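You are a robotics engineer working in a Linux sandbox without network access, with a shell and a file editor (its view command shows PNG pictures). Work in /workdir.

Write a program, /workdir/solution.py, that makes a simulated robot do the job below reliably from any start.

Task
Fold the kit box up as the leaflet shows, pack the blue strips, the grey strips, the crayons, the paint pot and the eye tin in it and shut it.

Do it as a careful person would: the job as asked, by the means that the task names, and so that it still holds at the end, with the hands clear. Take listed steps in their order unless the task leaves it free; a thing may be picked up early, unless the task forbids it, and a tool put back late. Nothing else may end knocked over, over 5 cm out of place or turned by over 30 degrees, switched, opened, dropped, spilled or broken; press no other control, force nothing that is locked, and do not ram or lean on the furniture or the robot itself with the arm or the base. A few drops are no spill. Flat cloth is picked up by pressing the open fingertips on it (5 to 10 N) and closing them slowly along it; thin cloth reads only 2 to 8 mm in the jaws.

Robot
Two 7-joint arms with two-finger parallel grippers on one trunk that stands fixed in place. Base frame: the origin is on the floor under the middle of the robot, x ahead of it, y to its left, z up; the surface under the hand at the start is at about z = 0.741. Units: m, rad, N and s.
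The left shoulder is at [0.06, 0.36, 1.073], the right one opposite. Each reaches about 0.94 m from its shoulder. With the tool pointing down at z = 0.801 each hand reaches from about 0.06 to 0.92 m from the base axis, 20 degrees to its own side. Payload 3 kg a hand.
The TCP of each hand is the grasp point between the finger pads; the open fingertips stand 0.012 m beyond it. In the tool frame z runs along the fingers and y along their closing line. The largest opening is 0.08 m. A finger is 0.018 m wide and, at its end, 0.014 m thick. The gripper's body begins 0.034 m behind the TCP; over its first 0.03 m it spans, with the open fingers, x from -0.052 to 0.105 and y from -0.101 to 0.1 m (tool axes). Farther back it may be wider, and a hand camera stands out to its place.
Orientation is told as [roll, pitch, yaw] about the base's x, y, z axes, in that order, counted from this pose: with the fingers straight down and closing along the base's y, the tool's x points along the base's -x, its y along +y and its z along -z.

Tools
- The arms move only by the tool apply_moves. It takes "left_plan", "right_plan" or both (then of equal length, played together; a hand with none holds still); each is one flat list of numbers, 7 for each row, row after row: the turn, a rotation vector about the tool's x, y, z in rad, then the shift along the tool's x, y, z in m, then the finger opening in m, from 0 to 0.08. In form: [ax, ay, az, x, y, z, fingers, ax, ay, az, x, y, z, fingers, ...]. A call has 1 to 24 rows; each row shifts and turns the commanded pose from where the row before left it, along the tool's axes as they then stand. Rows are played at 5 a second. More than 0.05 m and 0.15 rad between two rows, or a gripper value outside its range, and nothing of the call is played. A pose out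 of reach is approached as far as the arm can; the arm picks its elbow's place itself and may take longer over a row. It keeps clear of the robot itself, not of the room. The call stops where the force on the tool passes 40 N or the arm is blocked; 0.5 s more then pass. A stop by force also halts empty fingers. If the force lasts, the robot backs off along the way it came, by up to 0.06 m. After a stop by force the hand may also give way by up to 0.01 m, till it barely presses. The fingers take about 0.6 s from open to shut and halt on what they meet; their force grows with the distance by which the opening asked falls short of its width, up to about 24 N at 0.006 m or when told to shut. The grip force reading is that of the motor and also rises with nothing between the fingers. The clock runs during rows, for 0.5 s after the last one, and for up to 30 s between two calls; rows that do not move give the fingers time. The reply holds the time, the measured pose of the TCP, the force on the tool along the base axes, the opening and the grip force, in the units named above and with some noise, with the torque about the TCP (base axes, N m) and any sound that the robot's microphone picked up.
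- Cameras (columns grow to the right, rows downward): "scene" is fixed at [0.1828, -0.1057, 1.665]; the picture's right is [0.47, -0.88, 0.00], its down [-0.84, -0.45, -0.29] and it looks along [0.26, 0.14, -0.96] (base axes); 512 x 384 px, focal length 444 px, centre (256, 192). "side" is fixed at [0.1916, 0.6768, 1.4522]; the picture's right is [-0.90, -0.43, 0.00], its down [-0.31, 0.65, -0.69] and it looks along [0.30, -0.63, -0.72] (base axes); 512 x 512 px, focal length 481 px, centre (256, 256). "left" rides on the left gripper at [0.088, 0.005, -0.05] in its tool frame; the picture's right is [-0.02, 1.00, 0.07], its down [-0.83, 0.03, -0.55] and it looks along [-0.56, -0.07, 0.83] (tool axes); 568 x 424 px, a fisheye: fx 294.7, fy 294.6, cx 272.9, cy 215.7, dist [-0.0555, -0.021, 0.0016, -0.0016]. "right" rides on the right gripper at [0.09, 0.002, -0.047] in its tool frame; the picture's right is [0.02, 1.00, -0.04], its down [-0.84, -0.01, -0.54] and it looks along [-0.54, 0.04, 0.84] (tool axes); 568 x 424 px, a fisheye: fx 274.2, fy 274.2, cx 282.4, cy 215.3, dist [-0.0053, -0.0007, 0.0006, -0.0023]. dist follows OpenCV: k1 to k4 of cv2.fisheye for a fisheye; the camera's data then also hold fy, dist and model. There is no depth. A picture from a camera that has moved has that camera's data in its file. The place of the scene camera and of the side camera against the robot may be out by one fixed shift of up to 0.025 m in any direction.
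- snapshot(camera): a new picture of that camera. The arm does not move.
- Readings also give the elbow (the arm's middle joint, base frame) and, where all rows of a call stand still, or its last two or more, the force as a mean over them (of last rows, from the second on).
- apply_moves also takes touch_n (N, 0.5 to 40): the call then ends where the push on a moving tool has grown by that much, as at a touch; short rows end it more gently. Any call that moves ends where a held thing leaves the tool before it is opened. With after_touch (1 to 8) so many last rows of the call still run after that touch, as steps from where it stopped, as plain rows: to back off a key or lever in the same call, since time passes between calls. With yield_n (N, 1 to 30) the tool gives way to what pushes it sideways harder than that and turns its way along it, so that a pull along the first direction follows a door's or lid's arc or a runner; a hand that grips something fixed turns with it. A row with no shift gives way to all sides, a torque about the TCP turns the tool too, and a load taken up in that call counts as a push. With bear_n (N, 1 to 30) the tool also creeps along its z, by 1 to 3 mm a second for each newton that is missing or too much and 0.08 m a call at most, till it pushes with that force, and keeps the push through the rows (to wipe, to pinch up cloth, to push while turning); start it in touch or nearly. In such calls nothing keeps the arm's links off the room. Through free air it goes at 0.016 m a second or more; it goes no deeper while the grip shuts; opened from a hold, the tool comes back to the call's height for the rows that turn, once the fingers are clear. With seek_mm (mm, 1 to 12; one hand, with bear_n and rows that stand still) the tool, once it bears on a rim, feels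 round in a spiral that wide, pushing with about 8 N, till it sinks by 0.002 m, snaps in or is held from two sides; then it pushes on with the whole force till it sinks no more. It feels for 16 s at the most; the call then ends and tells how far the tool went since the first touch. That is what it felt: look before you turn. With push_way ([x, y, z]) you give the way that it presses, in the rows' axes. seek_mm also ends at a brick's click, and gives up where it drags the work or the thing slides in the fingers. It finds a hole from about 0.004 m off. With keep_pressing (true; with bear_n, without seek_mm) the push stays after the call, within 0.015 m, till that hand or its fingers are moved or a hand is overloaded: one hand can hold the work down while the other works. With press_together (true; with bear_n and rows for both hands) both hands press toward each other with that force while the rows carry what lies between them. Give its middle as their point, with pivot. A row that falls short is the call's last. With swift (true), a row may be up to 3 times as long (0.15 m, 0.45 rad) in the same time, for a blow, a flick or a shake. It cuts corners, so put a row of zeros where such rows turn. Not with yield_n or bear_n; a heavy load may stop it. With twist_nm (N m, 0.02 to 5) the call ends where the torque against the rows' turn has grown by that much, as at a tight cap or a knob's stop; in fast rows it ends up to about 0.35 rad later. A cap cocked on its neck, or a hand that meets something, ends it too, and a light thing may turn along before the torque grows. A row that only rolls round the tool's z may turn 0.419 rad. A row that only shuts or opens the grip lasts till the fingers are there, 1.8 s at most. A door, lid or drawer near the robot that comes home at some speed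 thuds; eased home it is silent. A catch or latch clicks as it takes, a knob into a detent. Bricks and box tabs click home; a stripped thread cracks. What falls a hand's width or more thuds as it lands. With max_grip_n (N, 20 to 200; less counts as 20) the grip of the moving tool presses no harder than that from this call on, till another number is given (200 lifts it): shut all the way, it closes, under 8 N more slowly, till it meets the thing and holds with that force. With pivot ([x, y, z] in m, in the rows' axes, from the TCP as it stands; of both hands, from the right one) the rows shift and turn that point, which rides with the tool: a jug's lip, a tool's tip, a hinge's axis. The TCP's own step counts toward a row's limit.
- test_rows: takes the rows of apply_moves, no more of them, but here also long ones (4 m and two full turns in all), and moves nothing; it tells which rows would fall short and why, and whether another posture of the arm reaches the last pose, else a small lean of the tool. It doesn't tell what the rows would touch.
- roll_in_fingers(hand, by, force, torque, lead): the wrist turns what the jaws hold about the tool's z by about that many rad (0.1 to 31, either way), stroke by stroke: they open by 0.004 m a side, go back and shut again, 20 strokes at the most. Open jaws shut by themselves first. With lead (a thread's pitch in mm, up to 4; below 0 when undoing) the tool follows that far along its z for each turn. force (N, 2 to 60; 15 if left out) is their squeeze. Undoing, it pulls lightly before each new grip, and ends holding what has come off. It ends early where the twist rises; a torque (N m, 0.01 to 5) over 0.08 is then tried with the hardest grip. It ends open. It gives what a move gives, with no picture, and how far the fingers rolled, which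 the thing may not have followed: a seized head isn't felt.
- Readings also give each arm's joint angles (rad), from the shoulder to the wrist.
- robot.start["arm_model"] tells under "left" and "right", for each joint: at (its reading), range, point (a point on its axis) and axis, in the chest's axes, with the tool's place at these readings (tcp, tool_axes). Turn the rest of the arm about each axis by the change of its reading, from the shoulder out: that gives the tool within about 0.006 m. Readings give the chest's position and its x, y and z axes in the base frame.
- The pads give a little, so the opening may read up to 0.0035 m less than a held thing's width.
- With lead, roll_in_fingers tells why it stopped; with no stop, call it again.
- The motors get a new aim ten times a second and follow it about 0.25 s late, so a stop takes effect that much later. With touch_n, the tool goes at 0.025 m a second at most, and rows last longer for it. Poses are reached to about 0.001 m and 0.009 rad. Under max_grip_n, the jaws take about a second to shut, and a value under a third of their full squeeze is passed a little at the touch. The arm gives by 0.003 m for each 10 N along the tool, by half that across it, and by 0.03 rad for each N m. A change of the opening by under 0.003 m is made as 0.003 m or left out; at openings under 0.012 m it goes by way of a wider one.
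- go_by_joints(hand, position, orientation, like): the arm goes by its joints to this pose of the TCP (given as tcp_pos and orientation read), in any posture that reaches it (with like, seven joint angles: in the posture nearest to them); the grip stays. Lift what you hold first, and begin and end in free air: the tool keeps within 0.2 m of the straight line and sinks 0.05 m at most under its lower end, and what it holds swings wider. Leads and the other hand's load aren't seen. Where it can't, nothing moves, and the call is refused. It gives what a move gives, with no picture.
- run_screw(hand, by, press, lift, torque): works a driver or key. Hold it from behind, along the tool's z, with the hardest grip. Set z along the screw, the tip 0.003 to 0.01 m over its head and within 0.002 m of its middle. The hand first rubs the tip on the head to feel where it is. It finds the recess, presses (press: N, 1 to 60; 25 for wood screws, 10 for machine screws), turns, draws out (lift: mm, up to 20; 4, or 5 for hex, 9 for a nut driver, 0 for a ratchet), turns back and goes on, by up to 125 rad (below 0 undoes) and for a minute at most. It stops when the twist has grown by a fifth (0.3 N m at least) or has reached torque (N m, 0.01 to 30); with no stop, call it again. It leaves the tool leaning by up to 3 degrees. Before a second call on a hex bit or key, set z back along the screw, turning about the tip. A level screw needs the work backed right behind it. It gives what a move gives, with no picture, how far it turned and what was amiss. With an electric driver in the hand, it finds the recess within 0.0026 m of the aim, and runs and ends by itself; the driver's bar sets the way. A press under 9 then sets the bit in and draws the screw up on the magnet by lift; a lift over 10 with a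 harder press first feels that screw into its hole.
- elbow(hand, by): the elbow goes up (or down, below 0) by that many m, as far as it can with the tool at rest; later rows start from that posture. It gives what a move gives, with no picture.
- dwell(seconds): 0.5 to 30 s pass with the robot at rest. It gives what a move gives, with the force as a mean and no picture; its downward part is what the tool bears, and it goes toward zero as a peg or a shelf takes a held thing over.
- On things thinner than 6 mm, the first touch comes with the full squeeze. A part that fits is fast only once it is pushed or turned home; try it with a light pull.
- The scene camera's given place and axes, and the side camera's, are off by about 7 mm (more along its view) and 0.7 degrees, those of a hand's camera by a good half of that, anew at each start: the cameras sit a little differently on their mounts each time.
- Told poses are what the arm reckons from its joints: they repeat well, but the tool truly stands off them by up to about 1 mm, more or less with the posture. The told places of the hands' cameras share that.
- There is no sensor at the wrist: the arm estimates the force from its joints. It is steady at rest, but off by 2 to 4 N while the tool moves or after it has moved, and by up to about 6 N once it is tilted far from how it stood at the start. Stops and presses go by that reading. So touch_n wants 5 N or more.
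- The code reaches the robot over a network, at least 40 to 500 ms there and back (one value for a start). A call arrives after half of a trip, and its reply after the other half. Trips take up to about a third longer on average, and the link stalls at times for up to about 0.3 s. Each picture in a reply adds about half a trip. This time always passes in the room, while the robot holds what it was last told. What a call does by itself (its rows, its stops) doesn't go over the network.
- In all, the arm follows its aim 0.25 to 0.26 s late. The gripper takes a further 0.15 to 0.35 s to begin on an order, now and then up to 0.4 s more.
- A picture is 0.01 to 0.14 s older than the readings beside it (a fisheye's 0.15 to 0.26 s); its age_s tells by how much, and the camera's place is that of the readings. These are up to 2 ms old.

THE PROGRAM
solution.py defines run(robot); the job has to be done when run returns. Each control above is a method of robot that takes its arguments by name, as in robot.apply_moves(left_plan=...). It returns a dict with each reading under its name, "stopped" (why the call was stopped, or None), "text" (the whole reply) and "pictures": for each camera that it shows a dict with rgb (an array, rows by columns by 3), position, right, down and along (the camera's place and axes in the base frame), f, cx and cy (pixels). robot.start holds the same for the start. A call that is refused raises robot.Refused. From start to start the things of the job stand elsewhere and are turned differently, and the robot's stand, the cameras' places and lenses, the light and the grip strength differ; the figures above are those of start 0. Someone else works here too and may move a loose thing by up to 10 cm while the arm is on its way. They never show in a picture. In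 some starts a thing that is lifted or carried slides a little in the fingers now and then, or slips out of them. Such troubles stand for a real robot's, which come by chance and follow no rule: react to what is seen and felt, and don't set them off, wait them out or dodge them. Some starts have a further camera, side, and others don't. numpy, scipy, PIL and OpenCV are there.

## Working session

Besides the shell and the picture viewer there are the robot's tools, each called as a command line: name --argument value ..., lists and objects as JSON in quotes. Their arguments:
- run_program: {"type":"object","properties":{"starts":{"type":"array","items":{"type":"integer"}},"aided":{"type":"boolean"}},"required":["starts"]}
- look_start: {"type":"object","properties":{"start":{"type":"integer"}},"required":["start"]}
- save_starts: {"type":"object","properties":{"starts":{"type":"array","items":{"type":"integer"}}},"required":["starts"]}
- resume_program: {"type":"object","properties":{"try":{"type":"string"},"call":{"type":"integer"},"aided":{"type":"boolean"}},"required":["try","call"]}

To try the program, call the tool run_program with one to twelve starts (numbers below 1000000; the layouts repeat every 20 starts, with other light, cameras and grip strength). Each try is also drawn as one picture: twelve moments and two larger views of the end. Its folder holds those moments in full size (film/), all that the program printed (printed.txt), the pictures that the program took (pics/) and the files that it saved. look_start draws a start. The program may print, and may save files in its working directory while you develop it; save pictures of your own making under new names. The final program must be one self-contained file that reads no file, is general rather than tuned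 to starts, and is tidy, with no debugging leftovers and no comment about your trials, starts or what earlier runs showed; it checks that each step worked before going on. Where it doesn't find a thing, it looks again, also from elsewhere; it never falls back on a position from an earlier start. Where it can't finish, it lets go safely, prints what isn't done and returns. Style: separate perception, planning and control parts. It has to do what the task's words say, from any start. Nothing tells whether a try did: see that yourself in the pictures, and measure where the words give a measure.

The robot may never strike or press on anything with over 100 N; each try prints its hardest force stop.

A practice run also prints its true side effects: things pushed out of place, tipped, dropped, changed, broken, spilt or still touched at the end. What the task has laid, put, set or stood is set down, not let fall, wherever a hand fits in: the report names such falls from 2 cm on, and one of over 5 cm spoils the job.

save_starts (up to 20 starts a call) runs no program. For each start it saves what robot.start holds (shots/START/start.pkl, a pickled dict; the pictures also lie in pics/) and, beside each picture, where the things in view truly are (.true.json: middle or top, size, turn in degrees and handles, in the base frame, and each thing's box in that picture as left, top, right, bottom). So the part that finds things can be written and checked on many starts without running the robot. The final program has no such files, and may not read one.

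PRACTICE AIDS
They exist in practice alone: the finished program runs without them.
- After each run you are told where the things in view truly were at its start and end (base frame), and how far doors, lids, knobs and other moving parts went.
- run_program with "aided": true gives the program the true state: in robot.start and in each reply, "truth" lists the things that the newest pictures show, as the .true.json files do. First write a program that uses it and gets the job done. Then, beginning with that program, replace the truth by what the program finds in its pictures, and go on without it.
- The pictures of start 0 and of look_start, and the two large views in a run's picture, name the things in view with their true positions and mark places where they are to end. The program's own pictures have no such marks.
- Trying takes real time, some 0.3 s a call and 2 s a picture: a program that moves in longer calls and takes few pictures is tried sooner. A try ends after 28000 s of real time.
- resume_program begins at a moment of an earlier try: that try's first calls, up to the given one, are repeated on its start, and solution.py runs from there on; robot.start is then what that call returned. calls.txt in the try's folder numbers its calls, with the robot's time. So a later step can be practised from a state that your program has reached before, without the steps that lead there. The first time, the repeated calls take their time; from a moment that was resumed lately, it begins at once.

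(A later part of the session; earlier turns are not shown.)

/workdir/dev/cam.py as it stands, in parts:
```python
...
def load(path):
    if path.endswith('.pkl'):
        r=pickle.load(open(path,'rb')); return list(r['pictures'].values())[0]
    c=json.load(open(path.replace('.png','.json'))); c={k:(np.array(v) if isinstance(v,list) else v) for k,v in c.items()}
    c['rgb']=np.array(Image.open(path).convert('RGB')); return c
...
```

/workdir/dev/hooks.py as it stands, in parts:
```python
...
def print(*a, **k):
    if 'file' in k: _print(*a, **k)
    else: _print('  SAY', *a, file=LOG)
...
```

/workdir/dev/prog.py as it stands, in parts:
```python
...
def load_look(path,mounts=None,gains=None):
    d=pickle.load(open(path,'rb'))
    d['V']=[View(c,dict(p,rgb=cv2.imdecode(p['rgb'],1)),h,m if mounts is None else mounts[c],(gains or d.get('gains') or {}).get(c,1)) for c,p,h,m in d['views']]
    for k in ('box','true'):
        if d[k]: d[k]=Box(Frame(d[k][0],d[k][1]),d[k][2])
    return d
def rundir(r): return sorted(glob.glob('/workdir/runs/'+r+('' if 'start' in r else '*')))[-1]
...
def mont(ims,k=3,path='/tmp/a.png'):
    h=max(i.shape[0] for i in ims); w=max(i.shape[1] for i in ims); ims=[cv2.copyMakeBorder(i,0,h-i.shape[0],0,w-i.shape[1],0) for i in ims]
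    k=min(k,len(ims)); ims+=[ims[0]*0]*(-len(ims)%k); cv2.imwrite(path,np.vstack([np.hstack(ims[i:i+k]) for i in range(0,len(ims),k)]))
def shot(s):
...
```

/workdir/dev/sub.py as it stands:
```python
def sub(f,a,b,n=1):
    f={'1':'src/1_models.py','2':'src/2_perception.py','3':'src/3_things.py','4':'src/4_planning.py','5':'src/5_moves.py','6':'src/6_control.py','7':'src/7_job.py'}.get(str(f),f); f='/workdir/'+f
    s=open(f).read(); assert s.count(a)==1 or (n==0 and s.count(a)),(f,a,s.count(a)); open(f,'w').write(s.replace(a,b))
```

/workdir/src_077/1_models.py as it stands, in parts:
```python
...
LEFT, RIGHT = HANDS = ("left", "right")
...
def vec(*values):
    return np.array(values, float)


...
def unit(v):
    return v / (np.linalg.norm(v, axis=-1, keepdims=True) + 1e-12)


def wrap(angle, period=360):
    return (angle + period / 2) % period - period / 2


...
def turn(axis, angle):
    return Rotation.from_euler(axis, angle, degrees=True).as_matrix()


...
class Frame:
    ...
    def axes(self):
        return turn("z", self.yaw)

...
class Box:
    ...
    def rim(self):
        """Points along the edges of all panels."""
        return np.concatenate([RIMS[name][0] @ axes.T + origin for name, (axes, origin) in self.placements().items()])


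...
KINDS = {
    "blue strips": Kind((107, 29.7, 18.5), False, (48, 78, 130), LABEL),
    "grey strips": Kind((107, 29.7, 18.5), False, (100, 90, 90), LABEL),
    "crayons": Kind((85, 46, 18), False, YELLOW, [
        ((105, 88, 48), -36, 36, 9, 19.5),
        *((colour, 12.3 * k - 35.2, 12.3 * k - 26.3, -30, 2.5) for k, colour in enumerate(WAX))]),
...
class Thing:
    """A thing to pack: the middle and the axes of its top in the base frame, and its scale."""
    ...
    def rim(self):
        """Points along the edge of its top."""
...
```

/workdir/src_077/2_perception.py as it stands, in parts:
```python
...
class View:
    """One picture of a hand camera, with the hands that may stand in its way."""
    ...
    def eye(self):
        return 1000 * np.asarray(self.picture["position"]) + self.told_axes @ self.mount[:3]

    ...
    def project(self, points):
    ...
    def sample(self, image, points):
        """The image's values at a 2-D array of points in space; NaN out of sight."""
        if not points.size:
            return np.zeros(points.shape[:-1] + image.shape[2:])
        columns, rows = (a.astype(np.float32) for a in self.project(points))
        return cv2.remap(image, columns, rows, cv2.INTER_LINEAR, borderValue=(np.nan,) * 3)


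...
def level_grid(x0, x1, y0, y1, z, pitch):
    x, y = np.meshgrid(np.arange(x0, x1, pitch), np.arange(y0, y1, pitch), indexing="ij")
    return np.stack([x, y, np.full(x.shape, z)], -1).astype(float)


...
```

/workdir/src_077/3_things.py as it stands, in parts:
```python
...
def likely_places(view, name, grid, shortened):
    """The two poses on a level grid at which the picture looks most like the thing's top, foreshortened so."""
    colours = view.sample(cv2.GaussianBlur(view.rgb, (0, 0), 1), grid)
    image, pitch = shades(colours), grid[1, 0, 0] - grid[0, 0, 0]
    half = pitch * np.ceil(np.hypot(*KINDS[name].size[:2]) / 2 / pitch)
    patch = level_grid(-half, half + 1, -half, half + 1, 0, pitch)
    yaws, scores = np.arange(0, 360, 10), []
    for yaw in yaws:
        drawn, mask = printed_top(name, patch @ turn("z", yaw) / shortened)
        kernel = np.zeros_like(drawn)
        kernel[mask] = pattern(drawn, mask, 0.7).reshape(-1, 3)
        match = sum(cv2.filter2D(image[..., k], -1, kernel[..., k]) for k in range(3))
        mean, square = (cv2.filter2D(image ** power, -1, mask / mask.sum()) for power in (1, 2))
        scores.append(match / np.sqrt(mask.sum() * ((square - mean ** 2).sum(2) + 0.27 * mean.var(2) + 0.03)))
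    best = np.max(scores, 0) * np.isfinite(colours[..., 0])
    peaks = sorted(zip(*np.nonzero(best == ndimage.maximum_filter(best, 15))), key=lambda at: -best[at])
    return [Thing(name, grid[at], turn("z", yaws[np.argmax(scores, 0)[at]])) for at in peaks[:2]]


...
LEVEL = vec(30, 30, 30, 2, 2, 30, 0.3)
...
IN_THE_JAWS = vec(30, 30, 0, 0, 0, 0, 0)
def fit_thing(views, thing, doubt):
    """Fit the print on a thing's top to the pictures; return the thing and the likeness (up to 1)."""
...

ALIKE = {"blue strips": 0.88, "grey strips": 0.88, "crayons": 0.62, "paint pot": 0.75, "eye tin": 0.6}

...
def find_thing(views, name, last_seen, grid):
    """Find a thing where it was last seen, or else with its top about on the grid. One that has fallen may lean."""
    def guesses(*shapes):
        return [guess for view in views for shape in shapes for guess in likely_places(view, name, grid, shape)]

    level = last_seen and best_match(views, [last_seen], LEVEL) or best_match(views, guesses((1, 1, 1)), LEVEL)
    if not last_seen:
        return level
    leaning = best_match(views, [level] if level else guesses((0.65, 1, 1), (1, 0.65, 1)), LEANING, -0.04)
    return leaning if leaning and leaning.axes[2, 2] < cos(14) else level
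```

```bash
cd /workdir && ls runs/079_start208/pics/*.png | xargs -n1 basename | tr '\n' ' '; cat dev/prog.py; sed -n 1,60p dev/items.py; grep -n snapshot runs/079_start208/calls.txt | awk '{print $1, $2}' | tr '\n' ';'
```

```text
000_left.png 000_right.png 000_scene.png 000_side.png 006_left.png 007_right.png 023_left.png 024_right.png 031_left.png 032_right.png 038_left.png 039_right.png 052_left.png 053_right.png 060_left.png 061_right.png 073_right.png 101_left.png 102_right.png 113_left.png 139_left.png 140_right.png 145_left.png 146_right.png 157_left.png 170_left.png 171_right.png 181_right.png 194_left.png 195_right.png 205_right.png 218_left.png 219_right.png 229_right.png 242_left.png 243_right.png 249_left.png 250_right.png 259_right.png 272_right.png 299_left.png 300_right.png 305_left.png 306_right.png 322_left.png 323_right.png 333_right.png 357_left.png 358_right.png 368_left.png 391_left.png 392_right.png 402_left.png 425_left.png 426_right.png 431_left.png 432_right.png 462_right.png 467_right.png 470_right.png 473_right.png 476_right.png 481_right.png 486_right.png 489_right.png 503_right.png 508_right.png 511_right.png 514_right.png 518_right.png 521_right.png 524_right.png 527_right.png 531_right.png 540_right.png 543_right.png 546_right.png 549_right.png 558_right.png 561_right.png 565_right.png 568_right.png 577_right.png 580_right.png 583_right.png 586_right.png 589_right.png 593_right.png 596_right.png 599_right.png 602_right.png 605_right.png 615_right.png 618_right.png 621_right.png 624_right.png 627_right.png 630_right.png 633_right.png 637_right.png 640_right.png 643_right.png 652_right.png import glob,sys,types
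src=''.join(open(f).read() for f in sorted(glob.glob('/workdir/src/[0-9]_*.py')))
exec(compile(src,'/tmp/prog_all.py','exec')); open('/tmp/prog_all.py','w').write(src)
np.set_printoptions(suppress=True,linewidth=200,precision=2)
import pickle
def load_look(path,mounts=None,gains=None):
    d=pickle.load(open(path,'rb'))
    d['V']=[View(c,dict(p,rgb=cv2.imdecode(p['rgb'],1)),h,m if mounts is None else mounts[c],(gains or d.get('gains') or {}).get(c,1)) for c,p,h,m in d['views']]
    for k in ('box','true'):
        if d[k]: d[k]=Box(Frame(d[k][0],d[k][1]),d[k][2])
    return d
def rundir(r): return sorted(glob.glob('/workdir/runs/'+r+('' if 'start' in r else '*')))[-1]
def looks(r): return sorted(glob.glob(rundir(r)+'/look*.pkl'))
def draw(v,box,reach=3,gain=0,scale=1):
    im=cv2.resize(np.ascontiguousarray(v.rgb[...,::-1]).astype(np.uint8),None,fx=scale,fy=scale,interpolation=cv2.INTER_CUBIC); P,N,_=silhouette(v,box)
    if len(P):
        o,c,_=edge_offsets(v,P,N,reach); a=(np.stack(v.project(P),1)+.5)*scale; b=(np.stack(v.project(P+N*o[:,None]*gain),1)+.5)*scale
        for p,q,oo,cc in zip(a,b,o,c):
            col=(255,0,0) if cc<.3 else (0,255,0) if abs(oo)<1 else (0,0,255)
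            cv2.circle(im,tuple(p.astype(int).tolist()),1,col,-1)
            if gain and cc>.3: cv2.line(im,tuple(p.astype(int).tolist()),tuple(q.astype(int).tolist()),col)
    return im
def mont(ims,k=3,path='/tmp/a.png'):
    h=max(i.shape[0] for i in ims); w=max(i.shape[1] for i in ims); ims=[cv2.copyMakeBorder(i,0,h-i.shape[0],0,w-i.shape[1],0) for i in ims]
    k=min(k,len(ims)); ims+=[ims[0]*0]*(-len(ims)%k); cv2.imwrite(path,np.vstack([np.hstack(ims[i:i+k]) for i in range(0,len(ims),k)]))
def shot(s):
    import json
    S=pickle.load(open(f'/workdir/shots/{s}/start.pkl','rb')); T={}
    for f in glob.glob(f'/workdir/shots/{s}/pics/*.true.json'):
        j=json.load(open(f))
        for t in (j if isinstance(j,list) else j['things']): T[t['name']]=t
    t=T['kit box']; box=Box(Frame(np.array(t['centre'])*1000-(0,0,1.5),t['yaw']))
    so={h:hand_solids(1000*np.array(S[h+'_tcp_pos']),Rotation.from_euler('xyz',S[h+'_orientation']).as_matrix()@FINGERS_DOWN,80) for h in HANDS}
    return [View(h,S['pictures'][h],so[h][:-2]+so[other_hand(h)],np.zeros(len(MOUNT_DOUBT)),1) for h in HANDS],box,T

def _items(self):
    arms = self.arms; arms.frame = Frame(vec(0, 0, self.box.frame.origin[2]))
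    for room in (TRAY_ROOM, LID_ROOM, PACK_ROOM): best_frame(self.table, room, arms.shoulders, self.box.frame)
    arms.swing(LEFT, Aim((450, 380, 200), attitude(-90)))
    arms.swing(RIGHT, Aim((420, -20, 160), attitude(90, 18, -90)))
    arms.views(RIGHT)
    arms.shift(RIGHT, (120, 0, 0)); arms.views(RIGHT)
Job.items = _items
Job.steps = lambda self: [self.survey, self.items]
5:5 10.1;6:6 10.4;18:18 40.9;19:19 41.1;24:24 51.6;25:25 51.9;30:30 62.5;31:31 62.7;40:40 91.0;41:41 91.3;46:46 100.3;47:47 100.6;56:56 120.3;78:78 187.7;79:79 187.9;88:88 207.7;110:110 274.0;111:111 274.3;116:116 283.2;117:117 283.5;126:126 303.3;138:138 330.8;139:139 331.1;148:148 349.1;160:160 374.9;161:161 375.2;170:170 394.6;182:182 427.1;183:183 427.4;192:192 447.0;204:204 478.9;205:205 479.1;210:210 485.6;211:211 485.9;220:220 503.9;232:232 531.1;257:257 607.6;258:258 607.9;263:263 614.0;264:264 614.4;279:279 651.2;280:280 651.5;289:289 671.9;312:312 726.0;313:313 726.2;322:322 752.5;344:344 806.4;345:345 806.7;354:354 827.8;376:376 876.6;377:377 876.9;382:382 884.4;383:383 884.6;411:411 969.2;416:416 974.7;419:419 979.4;422:422 982.3;425:425 1001.1;430:430 1008.4;434:434 1016.0;437:437 1019.2;451:451 1046.5;456:456 1052.5;459:459 1056.8;462:462 1060.0;465:465 1069.5;468:468 1072.4;471:471 1100.4;474:474 1103.5;477:477 1129.1;486:486 1143.6;489:489 1147.4;492:492 1151.0;495:495 1167.0;504:504 1181.7;507:507 1185.5;510:510 1188.4;513:513 1197.1;522:522 1211.8;525:525 1215.9;528:528 1219.0;531:531 1234.0;534:534 1237.0;537:537 1252.1;540:540 1255.0;543:543 1286.6;546:546 1289.6;549:549 1311.4;558:558 1325.9;561:561 1329.7;564:564 1332.7;567:567 1348.2;570:570 1351.0;573:573 1365.8;576:576 1368.9;579:579 1400.8;582:582 1403.9;585:585 1426.4;594:594 1441.0;
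```

```bash
cd /workdir/dev && python3 - <<'E'
exec(open('prog.py').read())
d='/workdir/runs/079_start208/pics/'
mont([cv2.imread(d+f'{n}_right.png') for n in (511,514,524,527,531,549)],2)
E
cat /workdir/runs/079_start208/pics/511_right.json; cat /workdir/dev/hooks.py
```

```text
{"position": [0.4192, -0.1506, 0.9863], "right": [-0.9945, -0.0986, 0.0349], "down": [-0.0867, 0.9637, 0.2526], "along": [-0.0586, 0.2482, -0.9669], "f": 287.0, "cx": 286.5, "cy": 212.0, "fy": 287.0, "dist": [-0.0268, -0.0131, -0.0039, -0.0019], "model": "fisheye", "age_s": 0.225}

# ================= DEV HOOKS =================
import pickle, base64, zlib, sys, traceback, time
np.set_printoptions(suppress=True, linewidth=200, precision=1)
LOG = open('log.txt', 'w', buffering=1); JL = open('joints.txt', 'w', buffering=1)
def log(*a): print(*a, file=LOG)
TN = {'left side': 'near side', 'right side': 'far side', 'left front ear': 'near front ear', 'right front ear': 'far front ear', 'left back ear': 'near back ear',
      'right back ear': 'far back ear', 'left lid wing': 'near wing', 'right lid wing': 'far wing', 'lid flap': 'tuck'}
def short(n): return {'front wall': 'FW', 'back wall': 'BW', 'inner wall': 'IW', 'wall top': 'WT'}.get(n) or ''.join(w[0] for w in n.split())
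class Dev: n = 0; job = None; true = {}; shown = {}; things = {}; seen = {}; nview = 0; bx = None
def true_frame():
    t = Dev.things.get('kit box')
    if t: return Frame(np.array(t['centre']) * 1000 - (0, 0, 1.5), t['yaw'])
def callers():
    f = sys._getframe(2); out = []
    while f and f.f_code.co_name != 'run':
        if f.f_code.co_name not in ('play', 'move_both', 'move', 'call', 'wrapped', '<listcomp>', '<lambda>', 'attempt'): out.append(f.f_code.co_name)
        f = f.f_back
    return '<'.join(out[:2])
class Proxy:
    def __init__(s, r): s.r = r; s.start = r.start; s.Refused = r.Refused; s.note(r.start)
    def note(s, rep):
        for t in rep.get('truth') or []:
            Dev.things[t['name']] = t; Dev.seen[t['name']] = Dev.n
            if 'now' in t: Dev.true[TN.get(t['name'][8:], t['name'][8:])] = t['now']
    def __getattr__(s, name):
        def call(**kw):
            try: rep = getattr(s.r, name)(**kw)
            except s.Refused as e: log('REFUSED', name, callers(), str(e)[:200]); raise
            Dev.n += 1; s.note(rep); F = Dev.job.arms.frame
            out = [f'#{Dev.n} {callers()}']
            hs = [h for h in HANDS if h + '_plan' in kw or kw.get('hand') == h]
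            for h in hs:
                R = Rotation.from_euler('xyz', rep[h + '_orientation']).as_matrix() @ FINGERS_DOWN
                out.append(f"{h[0]}{F.from_base(np.array(rep[h + '_tcp_pos']) * 1000 + R @ TIP).round(1).tolist()} F{(rep[h + '_force'] @ F.axes).round().astype(int).tolist()} g{rep[h + '_grip_width'] * 1000:.1f}".replace(', ', ','))
            h = Dev.job.holder
            if h and h not in hs and hs: out.append(f"H{(rep[h + '_force'] @ F.axes).round().astype(int).tolist()}".replace(', ', ','))
            a = {k: v for k, v in Dev.true.items() if abs(v - Dev.shown.get(k, 0)) > 1.5}; Dev.shown.update(a)
            if a: out.append(' '.join(f'{short(k)}={v:.0f}' for k, v in sorted(a.items())))
            T = true_frame()
            if T and (Dev.bx is None or np.linalg.norm(T.origin - Dev.bx.origin) > 1.6 or abs(T.yaw - Dev.bx.yaw) > 1.5):
                Dev.bx = T; out.append(f'box{F.from_base(T.origin).round().astype(int).tolist()} y{T.yaw - F.yaw:.0f}')
            for k in KINDS:
                t = Dev.things.get(k); c = t and np.r_[F.from_base(np.array(t['centre']) * 1000), t['yaw'] - F.yaw, t.get('tilt', 0)]
                if t and np.abs(np.r_[np.array(t['centre']) * 1000, t.get('tilt', 0)] - Dev.shown.get(k, 0)).max() > 2.5:
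                    if k in Dev.shown: out.append(f'{k.split()[0]}{c.round().astype(int).tolist()}'.replace(', ', ','))
                    Dev.shown[k] = np.r_[np.array(t['centre']) * 1000, t.get('tilt', 0)]
            if rep.get('stopped'): out.append(('STOP ' + str(rep['stopped']).split('; the commanded')[0].split(' (the readings')[0].split(': ', 1)[-1]).replace('STOP the force on the tool changed by as much as was asked', 'touch'))
            for ln in rep.get('text', '').split('\n'):
                if 'heard' in ln: out.append('SND ' + ln)
            if len(out) > 1: log(' | '.join(out))
            if 'left_joint angles' in rep: JL.write(repr([str(Dev.n), rep['left_joint angles'], rep['right_joint angles'], rep.get('stopped')]) + '\n')
            return rep
        return call
def plain(b): return (b.frame.origin, b.frame.yaw, dict(b.folds)) if b else None
_views = Arms.views
def views(s, *c):
    vs = _views(s, *c); T = true_frame()
    pickle.dump(dict(n=Dev.n, who=callers(), views=[(v.camera, dict(v.picture, rgb=cv2.imencode('.png', np.asarray(v.picture['rgb'], np.uint8))[1]), v.hands, v.mount.copy()) for v in vs],
                     gains=dict(s.gains), box=plain(Dev.job.box), true=T and (T.origin, T.yaw, dict(Dev.true)), things=dict(Dev.things)), open(f'look{Dev.n:03d}.pkl', 'wb'))
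    return vs
Arms.views = views
_fit = fit_box
def fit_box(views, box, creases=(), **kw):
    f = _fit(views, box, creases, **kw); T = true_frame(); F = f.box.frame
    log(f'  FIT#{Dev.n} {F.origin} y{F.yaw:.1f} n{f.agreeing} {f.share:.2f}', f'err{F.from_base(T.origin)} {T.yaw - F.yaw:.1f}' if T else '',
        ' '.join(f'{short(k)}={f.box.fold(k):.0f}~{f.doubt[k]:.1f}' + (f'({Dev.true[k]:.0f})' if k in Dev.true else '') for k in creases),
        *([v.mount for v in views[:2]] if kw.get('mounts') else []))
    return f
_best = best_frame
def best_frame(table, *a):
    f = _best(table, *a); log('  GOAL', f.origin, f.yaw, 'edge', round(table.edge), round(table.slope, 2)); return f
_print = print
def print(*a, **k):
    if 'file' in k: _print(*a, **k)
    else: _print('  SAY', *a, file=LOG)
RENAME = {'pack': 'pack the blue strips'}
_ft = fit_thing; _bm = best_match
def best_match(views, guesses, doubt, *more):
    global fit_thing
    fits = []
    def fit_thing(*a): fits.append(_ft(*a)); return fits[-1]
    x = _bm(views, guesses, doubt, *more); t = Dev.things.get(guesses[0].name); o = ''
    if x:
        o = f'{Dev.job.box.frame.from_base(x.top)} y{x.yaw:.0f} tilt{np.degrees(np.arccos(min(1, x.axes[2, 2]))):.0f}'
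        if t: o += f" err{x.top - np.r_[t['centre'][:2], t['foot_top_z'][1]] * 1000} {wrap(x.yaw - t['yaw'], 180):.0f} L{x.size[0] - t['size'][0] * 1000:.1f}"
    log(f'  THING#{Dev.n} {guesses[0].name}', ' '.join(f'{l:.2f}' for _, l in fits), o); return x
def freeze(o):
    if isinstance(o, Room): return ('@name', [k for k, v in globals().items() if v is o][0])
    if isinstance(o, (Frame, Box, Table, Aim)) or type(o).__name__ in ('Thing', 'Board'): return ('@', type(o).__name__, freeze(vars(o)))
    if isinstance(o, dict): return {k: freeze(v) for k, v in o.items()}
    return o
def thaw(o):
    if isinstance(o, tuple) and len(o) == 2 and isinstance(o[0], str) and o[0] == '@name': return globals()[o[1]]
    if isinstance(o, tuple) and len(o) == 3 and isinstance(o[0], str) and o[0] == '@':
        x = object.__new__(globals()[o[1]]); x.__dict__.update(thaw(o[2])); return x
    if isinstance(o, dict): return {k: thaw(v) for k, v in o.items()}
    return o
def run(robot):
    first = 0
    if STATE:
        st = pickle.loads(zlib.decompress(base64.b64decode(STATE))); Dev.n = st['n']
        robot.start.setdefault('arm_model', st['arms']['model']); robot.start.setdefault('chest position', st['arms']['chest'] / 1000)
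        for k, v in st['arms']['reply'].items(): robot.start.setdefault(k, v)
    job = Dev.job = Job(Proxy(robot))
    steps = STEPS; names = [getattr(s, '__name__', None) or s[0] for s in steps]
    if STATE:
        vars(job).update(thaw(st['job'])); vars(job.arms).update(thaw(st['arms'])); first = names.index(RENAME.get(st['name'], st['name']))
        job.arms.gains = job.arms.gains or dict.fromkeys(HANDS, 1)
        job.packed = set(job.packed)
        job.arms.reply = robot.start
        for h in HANDS:
            if job.arms.miss(h) > 6: job.arms.sent[h] = job.arms.measured(h); job.arms.opening[h] = job.arms.width(h)
        job.goal = job.goal or (job.box and first > 1 and job.box.frame) or None
    for i, step in list(enumerate(steps))[first:]:
        if names[i] == UNTIL: break
        a = {k: v for k, v in vars(job.arms).items() if k != 'robot'}; a['reply'] = {k: v for k, v in a['reply'].items() if k not in ('pictures', 'truth')}
        pickle.dump(dict(n=Dev.n, name=names[i], job=freeze({k: v for k, v in vars(job).items() if k != 'arms'}), arms=freeze(a)), open(f'state{i:02d}.pkl', 'wb'))
        log(f'== {i} {names[i]} call {Dev.n} t={job.arms.reply.get("t")}')
        try: (step if callable(step) else lambda: job.attempt(*step))()
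        except Trouble as e: log('FAILED', e); _print('FAILED', names[i], e); break
        except Exception: log(traceback.format_exc()); _print('CRASH', names[i]); break
    log('== end', Dev.n, job.arms.reply.get('t'), {short(k): round(v) for k, v in Dev.true.items() if abs(v) > 2})
```

View /tmp/a.png

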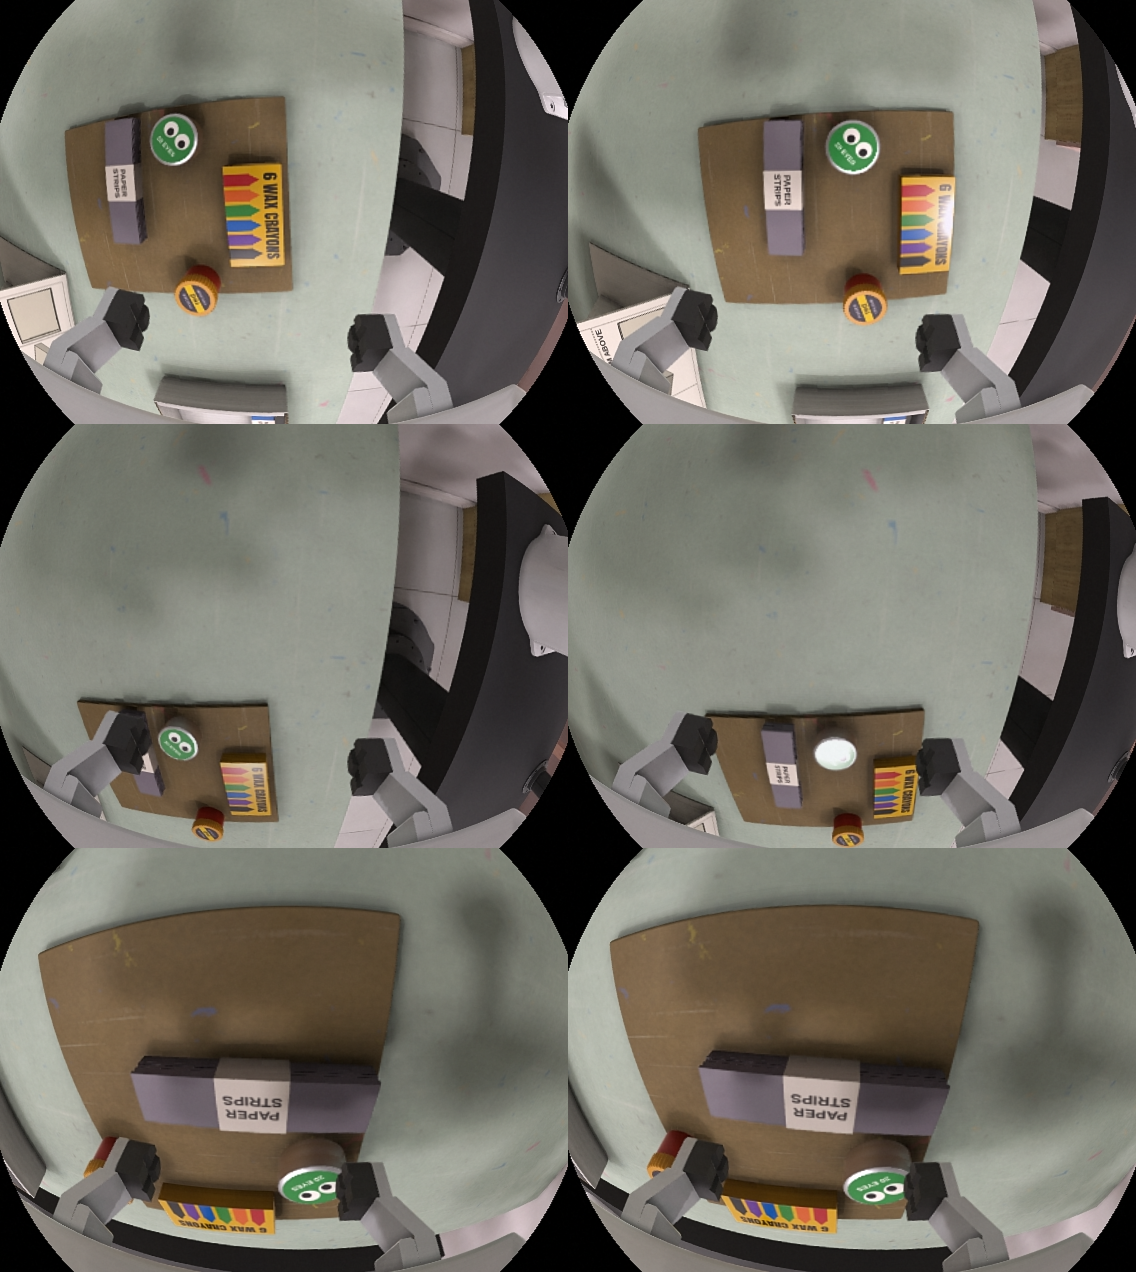

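```bash
cd /workdir/dev && cat > pics.py <<'E'
import json
def pic_view(run,n,opening=80):
    d=f'/workdir/runs/{run}/pics/{n:03d}_right'
    p=json.load(open(d+'.json')); p['rgb']=cv2.imread(d+'.png')[...,::-1].copy()
    return View(RIGHT,p,[],np.zeros(7),1)
E
python3 - <<'E'
exec(open('prog.py').read()); exec(open('pics.py').read())
R='079_start208'
for ns in ((470,473),(511,514),(524,527)):
    V=[pic_view(R,n) for n in ns]
    for yaw in (95,5):
        t,l=fit_thing(V,Thing('grey strips',vec(556,-108,766),turn('z',yaw)),LEVEL); print(ns,yaw,t.top,round(t.yaw),round(t.scale,2),round(l,3))
    t,l=fit_thing(V,Thing('grey strips',vec(556,-108,766),turn('z',95)),LEVEL)
    for v in V:
        P=t.top+np.array([[(35,0,0),(-35,0,0),(0,11,0),(0,-11,0),(0,0,0),(35,30,0)]])@t.axes.T
        print(v.sample(cv2.GaussianBlur(v.rgb,(0,0),1),P)[0].round().tolist())
E
ls -d /workdir/runs/0[67]* | wc -l; du -sh /workdir/runs; df -h /workdir | tail -1; nproc
```

```text
(470, 473) 95 [ 555.89 -105.03  759.91] 94 1.05 0.961
(470, 473) 5 [ 555.66 -107.45  759.96] 2 0.96 0.819
[[95.0, 84.0, 92.0], [88.0, 77.0, 85.0], [176.0, 161.0, 153.0], [175.0, 160.0, 153.0], [167.0, 153.0, 146.0], [76.0, 61.0, 43.0]]
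[[121.0, 108.0, 118.0], [96.0, 86.0, 94.0], [190.0, 173.0, 167.0], [192.0, 175.0, 169.0], [188.0, 173.0, 167.0], [103.0, 84.0, 62.0]]
(511, 514) 95 [ 555.72 -105.19  760.31] 94 1.05 0.958
(511, 514) 5 [ 555.69 -105.22  760.27] 4 1.03 0.878
[[109.0, 97.0, 106.0], [103.0, 90.0, 100.0], [201.0, 183.0, 175.0], [200.0, 183.0, 175.0], [190.0, 174.0, 167.0], [87.0, 71.0, 50.0]]
[[136.0, 121.0, 133.0], [108.0, 96.0, 104.0], [215.0, 196.0, 189.0], [217.0, 198.0, 190.0], [214.0, 197.0, 189.0], [116.0, 95.0, 70.0]]
(524, 527) 95 [559.19 -90.61 747.46] 97 0.94 0.562
(524, 527) 5 [560.95 -77.77 735.46] 0 0.95 0.66
[[114.0, 102.0, 112.0], [35.0, 33.0, 31.0], [171.0, 155.0, 149.0], [31.0, 29.0, 28.0], [88.0, 79.0, 75.0], [103.0, 83.0, 60.0]]
[[123.0, 111.0, 121.0], [120.0, 107.0, 117.0], [221.0, 204.0, 197.0], [219.0, 201.0, 195.0], [201.0, 184.0, 179.0], [108.0, 88.0, 65.0]]
75
4.5G	/workdir/runs
/dev/vda        252G  6.4G   75G   8% /
2
```

```bash
cd /workdir/dev && ls ../shots | wc -l && cat > t3.py <<'E'
exec(open('prog.py').read())
import collections,time
pairs=[]
for d in sorted(glob.glob('/workdir/runs/0[5-7]*')):
    L=[]
    for f in sorted(glob.glob(d+'/look*.pkl')):
        x=pickle.load(open(f,'rb'))
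        if x['who'].startswith('locate'): L.append((x['n'],f))
    i=0
    while i+1<len(L):
        if L[i+1][0]-L[i][0]==3: pairs.append((L[i][1],L[i+1][1])); i+=2
        else: i+=1
pickle.dump(pairs,open('/tmp/pairs.pkl','wb'))
print(len(pairs), len({p[0].split('/')[-2].split('_')[1] for p in pairs}))
print(collections.Counter(p[0].split('/')[-2] for p in pairs))
E
python3 - < t3.py
```

```text
100
309 48
Counter({'071_start34': 27, '070_start5': 10, '070_start12': 7, '071_start22': 7, '073_start22': 7, '066_start4': 6, '070_start24': 6, '071_start38': 6, '073_start43': 6, '073_start47': 6, '073_start57': 6, '077_start104': 6, '077_start105': 6, '077_start107': 6, '077_start109': 6, '077_start111': 6, '078_start112': 6, '078_start116': 6, '078_start117': 6, '078_start119': 6, '054_start11': 5, '068_start47': 5, '069_start16': 5, '070_start0': 5, '070_start19': 5, '070_start33': 5, '070_start35': 5, '070_start37': 5, '071_start28': 5, '071_start29': 5, '071_start31': 5, '071_start52': 5, '071_start66': 5, '073_start21': 5, '073_start30': 5, '073_start46': 5, '073_start56': 5, '076_start30': 5, '077_start101': 5, '077_start103': 5, '077_start106': 5, '077_start108': 5, '077_start113': 5, '078_start100': 5, '078_start102': 5, '078_start110': 5, '078_start114': 5, '078_start115': 5, '078_start118': 5, '053_start11': 4, '055_start11': 4, '069_start13': 4, '072_start34': 3, '069_start3': 1})
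```

```bash
cd /workdir/dev && cat > t4.py <<'E'
exec(open('prog.py').read())
import os,time
from multiprocessing import Pool
def one(s):
    V,box,T=shot(s); v=V[1]; out=[]
    z=box.frame.origin[2]; grid=level_grid(260,720,-330,70,z+28,2)
    for name in KINDS:
        t=T.get(name)
        if not t: continue
        top=np.r_[t['centre'][:2],t['foot_top_z'][1]]*1000
        true=Thing(name,top,turn('z',t['yaw']))
        D=vec(30,30,0,0,0,30,.3)
        ft,lt=max((fit_thing([v],replace(true,axes=turn('z',t['yaw']+k)),D) for k in ((0,) if 'strips' in name else (0,90,180,270))),key=lambda f:f[1])
        if lt==0: continue
        C=likely_places(v,name,grid,(1,1,1))
        per=180 if 'strips' in name or 'pot' in name else 360
        ok=[np.linalg.norm((c.top-top)[:2])<14 and abs(wrap(c.yaw-ft.yaw,per))<20 for c in C]
        cross=fit_thing([v],replace(ft,axes=turn('z',ft.yaw+90)),D)[1]
        sw=0
        if 'strips' in name:
            sw=fit_thing([v],replace(ft,name='blue strips' if 'grey' in name else 'grey strips'),D)[1]
        out.append((s,name,lt,cross,sw,any(ok),np.degrees(np.arccos(unit(v.eye-top)[2]))))
    return out
S=sorted(int(x) for x in os.listdir('/workdir/shots'))
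cv2.setNumThreads(1)
R=sum(Pool(2).map(one,S),[])
pickle.dump(R,open('/tmp/t4.pkl','wb'))
for name in KINDS:
    r=[x for x in R if x[1]==name]; a=np.array([x[2:] for x in r],float)
    print(name,len(r),'true',np.percentile(a[:,0],[0,5,50]),'cross',np.percentile(a[:,1],[50,95,100]),'other template',np.percentile(a[:,2],[50,95,100]))
    print('   missed',[(x[0],round(x[2],2),round(x[6])) for x in r if not x[5]])
E
time OMP_NUM_THREADS=1 python3 - < t4.py
```

```text
blue strips 100 true [0.96 0.97 0.98] cross [0.58 0.65 0.7 ] other template [0.81 0.86 0.88]
   missed []
grey strips 100 true [0.96 0.97 0.97] cross [0.75 0.85 0.88] other template [0.81 0.83 0.85]
   missed [(2, 0.97, 19), (22, 0.97, 25), (31, 0.97, 41), (42, 0.97, 23), (82, 0.97, 18)]
crayons 63 true [0.29 0.55 0.9 ] cross [0.22 0.33 0.4 ] other template [0. 0. 0.]
   missed [(0, 0.45, 30), (37, 0.29, 44), (52, 0.92, 34), (60, 0.8, 30), (72, 0.55, 28), (80, 0.46, 36), (85, 0.86, 16)]
paint pot 91 true [0.38 0.84 0.89] cross [0.29 0.87 0.91] other template [0. 0. 0.]
   missed [(0, 0.91, 37), (6, 0.88, 31), (11, 0.87, 37), (12, 0.91, 37), (17, 0.83, 42), (23, 0.91, 33), (30, 0.9, 34), (31, 0.87, 45), (33, 0.56, 27), (37, 0.44, 47), (38, 0.89, 27), (40, 0.92, 32), (41, 0.85, 36), (59, 0.86, 34), (60, 0.88, 40), (61, 0.91, 19), (69, 0.38, 45), (79, 0.88, 37), (80, 0.87, 42), (88, 0.88, 43), (99, 0.88, 36)]
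eye tin 94 true [0.29 0.78 0.91] cross [0.4  0.45 0.47] other template [0. 0. 0.]
   missed [(14, 0.29, 30), (28, 0.83, 26), (37, 0.31, 34), (97, 0.58, 36)]
real	5m21.651s
user	9m52.490s
sys	0m4.178s
```

```bash
cd /workdir && python3 - <<'E'
import glob,re,collections,numpy as np
D=collections.defaultdict(list)
for f in glob.glob('runs/07[0-8]*/log.txt'):
    import pickle
    who={}
    for ln in open(f):
        m=re.match(r'  THING#(\d+) (\w+ strips) ((?:-?\d\.\d\d ?)+)(.*)',ln)
        if m:
            n=int(m[1])
            if n not in who:
                try: who[n]=pickle.load(open(f[:-7]+f'look{n:03d}.pkl','rb'))['who'].split('<')[0]
                except Exception: who[n]='?'
            D[who[n],m[2]].append(max(map(float,m[3].split())))
for k,v in sorted(D.items()): print(k,len(v),sorted(v)[:25])
E
```

```text
('carry', 'blue strips') 66 [0.42, 0.47, 0.51, 0.51, 0.51, 0.51, 0.52, 0.53, 0.54, 0.55, 0.56, 0.56, 0.56, 0.57, 0.57, 0.59, 0.59, 0.59, 0.59, 0.6, 0.6, 0.61, 0.62, 0.62, 0.63]
('carry', 'grey strips') 47 [-0.03, 0.01, 0.11, 0.12, 0.14, 0.15, 0.15, 0.18, 0.18, 0.21, 0.22, 0.23, 0.24, 0.24, 0.27, 0.28, 0.3, 0.3, 0.36, 0.37, 0.37, 0.38, 0.42, 0.43, 0.44]
('inspect', 'blue strips') 45 [0.96, 0.96, 0.97, 0.97, 0.97, 0.97, 0.97, 0.97, 0.97, 0.97, 0.97, 0.97, 0.97, 0.97, 0.97, 0.97, 0.97, 0.97, 0.97, 0.97, 0.97, 0.97, 0.97, 0.97, 0.97]
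('inspect', 'grey strips') 45 [0.95, 0.96, 0.96, 0.96, 0.96, 0.96, 0.96, 0.96, 0.96, 0.96, 0.96, 0.96, 0.96, 0.97, 0.97, 0.97, 0.97, 0.97, 0.97, 0.97, 0.97, 0.97, 0.97, 0.97, 0.97]
('locate', 'blue strips') 53 [0.57, 0.96, 0.97, 0.97, 0.97, 0.97, 0.97, 0.97, 0.97, 0.97, 0.97, 0.97, 0.97, 0.97, 0.97, 0.97, 0.97, 0.97, 0.97, 0.98, 0.98, 0.98, 0.98, 0.98, 0.98]
('locate', 'grey strips') 143 [0.25, 0.26, 0.29, 0.45, 0.53, 0.79, 0.83, 0.84, 0.84, 0.85, 0.86, 0.86, 0.94, 0.95, 0.95, 0.95, 0.95, 0.95, 0.95, 0.96, 0.96, 0.96, 0.96, 0.96, 0.96]
('look', 'blue strips') 5 [0.54, 0.62, 0.69, 0.88, 0.94]
('pick', 'blue strips') 47 [0.48, 0.88, 0.9, 0.92, 0.92, 0.93, 0.93, 0.93, 0.93, 0.93, 0.93, 0.93, 0.94, 0.94, 0.94, 0.94, 0.94, 0.94, 0.94, 0.94, 0.94, 0.94, 0.94, 0.94, 0.95]
('pick', 'grey strips') 50 [0.36, 0.43, 0.51, 0.55, 0.69, 0.89, 0.89, 0.9, 0.9, 0.9, 0.9, 0.91, 0.91, 0.91, 0.92, 0.92, 0.92, 0.92, 0.92, 0.93, 0.93, 0.93, 0.93, 0.93, 0.93]
```

```bash
cd /workdir/dev && python3 - <<'E'
exec(open('prog.py').read())
import re
ims=[]
for r in ('078_start100','078_start116'):
    d=rundir(r)
    for ln in open(d+'/log.txt'):
        m=re.match(r'  THING#(\d+) (\w+ strips) ',ln)
        if m:
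            L=load_look(d+f'/look{int(m[1]):03d}.pkl')
            if L['who'].startswith('carry'):
                print(r,ln.rstrip())
                v=L['V'][0]; im=v.rgb[...,::-1].astype(np.uint8).copy(); t=L['things'][m[2]]
                th=Thing(m[2],np.r_[t['centre'][:2],t['foot_top_z'][1]]*1000,turn('z',t['yaw']),t['size'][0]*1000/107)
                f,l=fit_thing([v],th,IN_THE_JAWS); print('   from truth',l,f.top-th.top)
                for p in np.stack(v.project(th.rim()),1): cv2.circle(im,tuple(p.astype(int).tolist()),1,(0,255,0),-1)
                ims.append(im)
mont(ims[:4],2)
E
```

```text
078_start100   THING#465 blue strips 0.60
   from truth 0.5834722033844436 [-0.71  0.76  0.  ]
078_start100   THING#505 grey strips 0.38
   from truth 0.30254941045391587 [0.43 0.26 0.  ]
078_start116   THING#454 blue strips 0.91 [  82.6 -306.    24.5] y106 tilt0 err[0.9 0.1 0.9] -0 L-1.7
   from truth 0.9169062016895879 [0.44 1.96 0.  ]
078_start116   THING#461 blue strips 0.79 [-32.5   4.   80.4] y90 tilt0 err[ 0.6  1.3 -0.2] -0 L-1.7
   from truth 0.7766494328780723 [-0.06  0.97  0.  ]
078_start116   THING#510 grey strips 0.51
   from truth 0.5027394841549861 [1.08 2.32 0.  ]
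```

View /tmp/a.png

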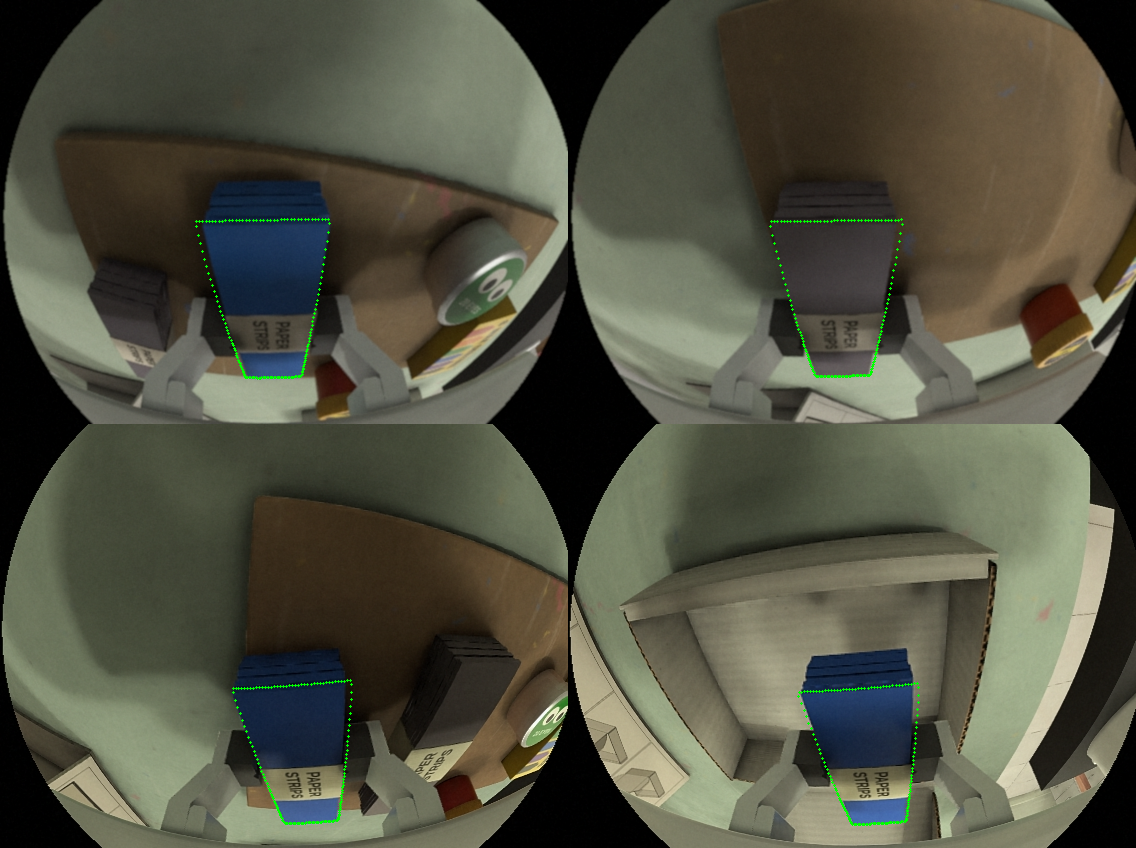

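```bash
cd /workdir && cp -r src src_079 && cd dev && python3 - <<'E'
exec(open('sub.py').read())
sub(3,'''    """The two poses on a level grid at which the picture looks most like the thing's top, foreshortened so."""
''','''    """The two poses on a level grid at which the picture looks most like the thing's top, foreshortened so.

    Each also comes turned by a quarter, since a square label looks much the same either way.
    """
''')
sub(3,'''    return [Thing(name, grid[at], turn("z", yaws[np.argmax(scores, 0)[at]])) for at in peaks[:2]]
''','''    return [Thing(name, grid[at], turn("z", yaws[np.argmax(scores, 0)[at]] + quarter))
            for at in peaks[:2] for quarter in (0, 90)]
''')
sub(3,'"blue strips": 0.88, "grey strips": 0.88','"blue strips": 0.9, "grey strips": 0.9')
sub(3,'LEANING, -0.04)','LEANING, -0.03)')
E
cat > t5.py <<'E'
exec(open('prog.py').read()); exec(open('pics.py').read())
from multiprocessing import Pool
import time
cv2.setNumThreads(1)
for ns in ((470,473),(511,514),(524,527)):
    V=[pic_view('079_start208',n) for n in ns]; t0=time.time()
    t=find_thing(V,'grey strips',None,level_grid(260,720,-330,70,740+28,2)); print(ns,t and (t.top,t.yaw),time.time()-t0,flush=True)
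first={}
for p in pickle.load(open('/tmp/pairs.pkl','rb')): first.setdefault(p[0].split('/')[-2].split('_')[1],p)
def one(p):
    A,B=map(load_look,p); V=A['V']+B['V']; out=[]
    y=V[0].eye[1]; grid=level_grid(260,720,y-140,y+260,A['box'].frame.origin[2]+28,2)
    for name in KINDS:
        t=B['things'].get(name)
        if not t: continue
        top=np.r_[t['centre'][:2],t['foot_top_z'][1]]*1000
        if np.linalg.norm((top-A['box'].frame.origin)[:2])<100: continue
        f=find_thing(V,name,None,grid)
        e=f and (np.linalg.norm((f.top-top)[:2]),(f.top-top)[2],0 if KINDS[name].round else wrap(f.yaw-t['yaw'],180))
        out.append((p[0].split('/')[-2],name,e))
    return out
R=sum(Pool(2).map(one,list(first.values()),1),[])
for name in KINDS:
    a=np.array([x[2] for x in R if x[1]==name and x[2]]); print(name,len(a),np.abs(a).mean(0),np.abs(a).max(0),[x[0] for x in R if x[1]==name and (not x[2] or x[2][0]>4 or abs(x[2][2])>5)])
E
OMP_NUM_THREADS=1 python3 - < t5.py > /tmp/t5.out 2>&1; cat /tmp/t5.out
```

```text
(470, 473) (array([ 555.89, -105.03,  759.92]), np.float64(94.39197134270859)) 4.907759666442871
(511, 514) (array([ 555.71, -105.2 ,  760.33]), np.float64(94.33813763059942)) 5.594362258911133
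(524, 527) None 5.062990188598633
blue strips 48 [0.63 0.88 0.31] [1.21 2.85 0.83] []
grey strips 38 [0.68 0.71 0.31] [2.85 3.33 0.82] ['066_start4', '070_start12', '071_start28', '071_start52', '071_start66', '073_start43', '073_start46', '077_start106', '077_start108', '077_start113']
crayons 46 [0.73 0.75 0.35] [1.8  2.85 0.86] ['053_start11', '068_start47']
paint pot 48 [0.53 0.49 0.  ] [1.46 1.7  0.  ] []
eye tin 48 [0.66 0.53 0.  ] [1.43 1.88 0.  ] []
```

```bash
cd /workdir/dev && cat > t6.py <<'E'
exec(open('prog.py').read())
first={}
for p in pickle.load(open('/tmp/pairs.pkl','rb')): first.setdefault(p[0].split('/')[-2],p)
ims=[]
for r,name in [(r,'grey strips') for r in ['066_start4', '070_start12', '071_start28', '073_start43', '077_start106']]+[('068_start47','crayons')]:
    A,B=map(load_look,first[r]); V=A['V']+B['V']
    y=V[0].eye[1]; grid=level_grid(260,720,y-140,y+260,A['box'].frame.origin[2]+28,2)
    t=B['things'][name]; top=np.r_[t['centre'][:2],t['foot_top_z'][1]]*1000
    print(r,top,t['yaw'],'eye',V[0].eye, 'true fit',[round(fit_thing(vs,Thing(name,top,turn('z',t['yaw'])),LEVEL)[1],2) for vs in (V,V[:1],V[1:])])
    for v in V:
        print('   ',[(c.top[:2].tolist(),round(c.yaw)) for c in likely_places(v,name,grid,(1,1,1))[::2]])
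    ims.append(V[0].rgb[...,::-1].astype(np.uint8))
mont(ims,3)
E
python3 - < t6.py
```

```text
066_start4 [ 585. -242.  769.] -128.0 eye [ 430.7  -157.13  994.94] true fit [0.95, 0.98, 0.93]
    [([278.0, 100.87256773268007], 90), ([260.0, 100.87256773268007], 90)]
    [([368.0, 100.87256773268007], 90), ([636.0, 100.87256773268007], 90)]
070_start12 [ 594. -193.  764.] -107.0 eye [ 423.46 -152.04  987.65] true fit [0.95, 0.97, 0.93]
    [([566.0, 105.95810143713243], 90), ([286.0, 105.95810143713243], 90)]
    [([376.0, 105.95810143713243], 90), ([658.0, 105.95810143713243], 90)]
071_start28 [ 556. -108.  766.] 95.0 eye [ 422.13 -158.94  995.56] true fit [0.96, 0.97, 0.95]
    [([260.0, 51.06258118553103], 0), ([562.0, 99.06258118553103], 90)]
    [([654.0, 99.06258118553103], 90), ([684.0, 29.06258118553103], 130)]
073_start43 [585. -16. 776.] 112.0 eye [ 428.99 -155.34 1004.38] true fit [0.95, 0.94, 0.98]
    [([554.0, 102.65781766146], 90), ([282.0, 102.65781766146], 90)]
    [([644.0, 102.65781766146], 90), ([372.0, 102.65781766146], 90)]
077_start106 [ 491. -186.  758.] -83.0 eye [ 425.25 -152.37  983.78] true fit [0.95, 0.94, 0.97]
    [([484.0, 105.6262672226668], 90), ([436.0, 105.6262672226668], 90)]
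    [([434.0, 105.6262672226668], 90), ([382.0, 105.6262672226668], 90)]
068_start47 [408. -98. 773.] 88.0 eye [ 429.99 -159.38  998.8 ] true fit [0.62, 0.83, 0.41]
    [([408.0, -99.38484520687234], 90), ([428.0, -55.38484520687234], 180)]
    [([304.0, -241.38484520687234], -80), ([296.0, -299.38484520687234], 90)]
```

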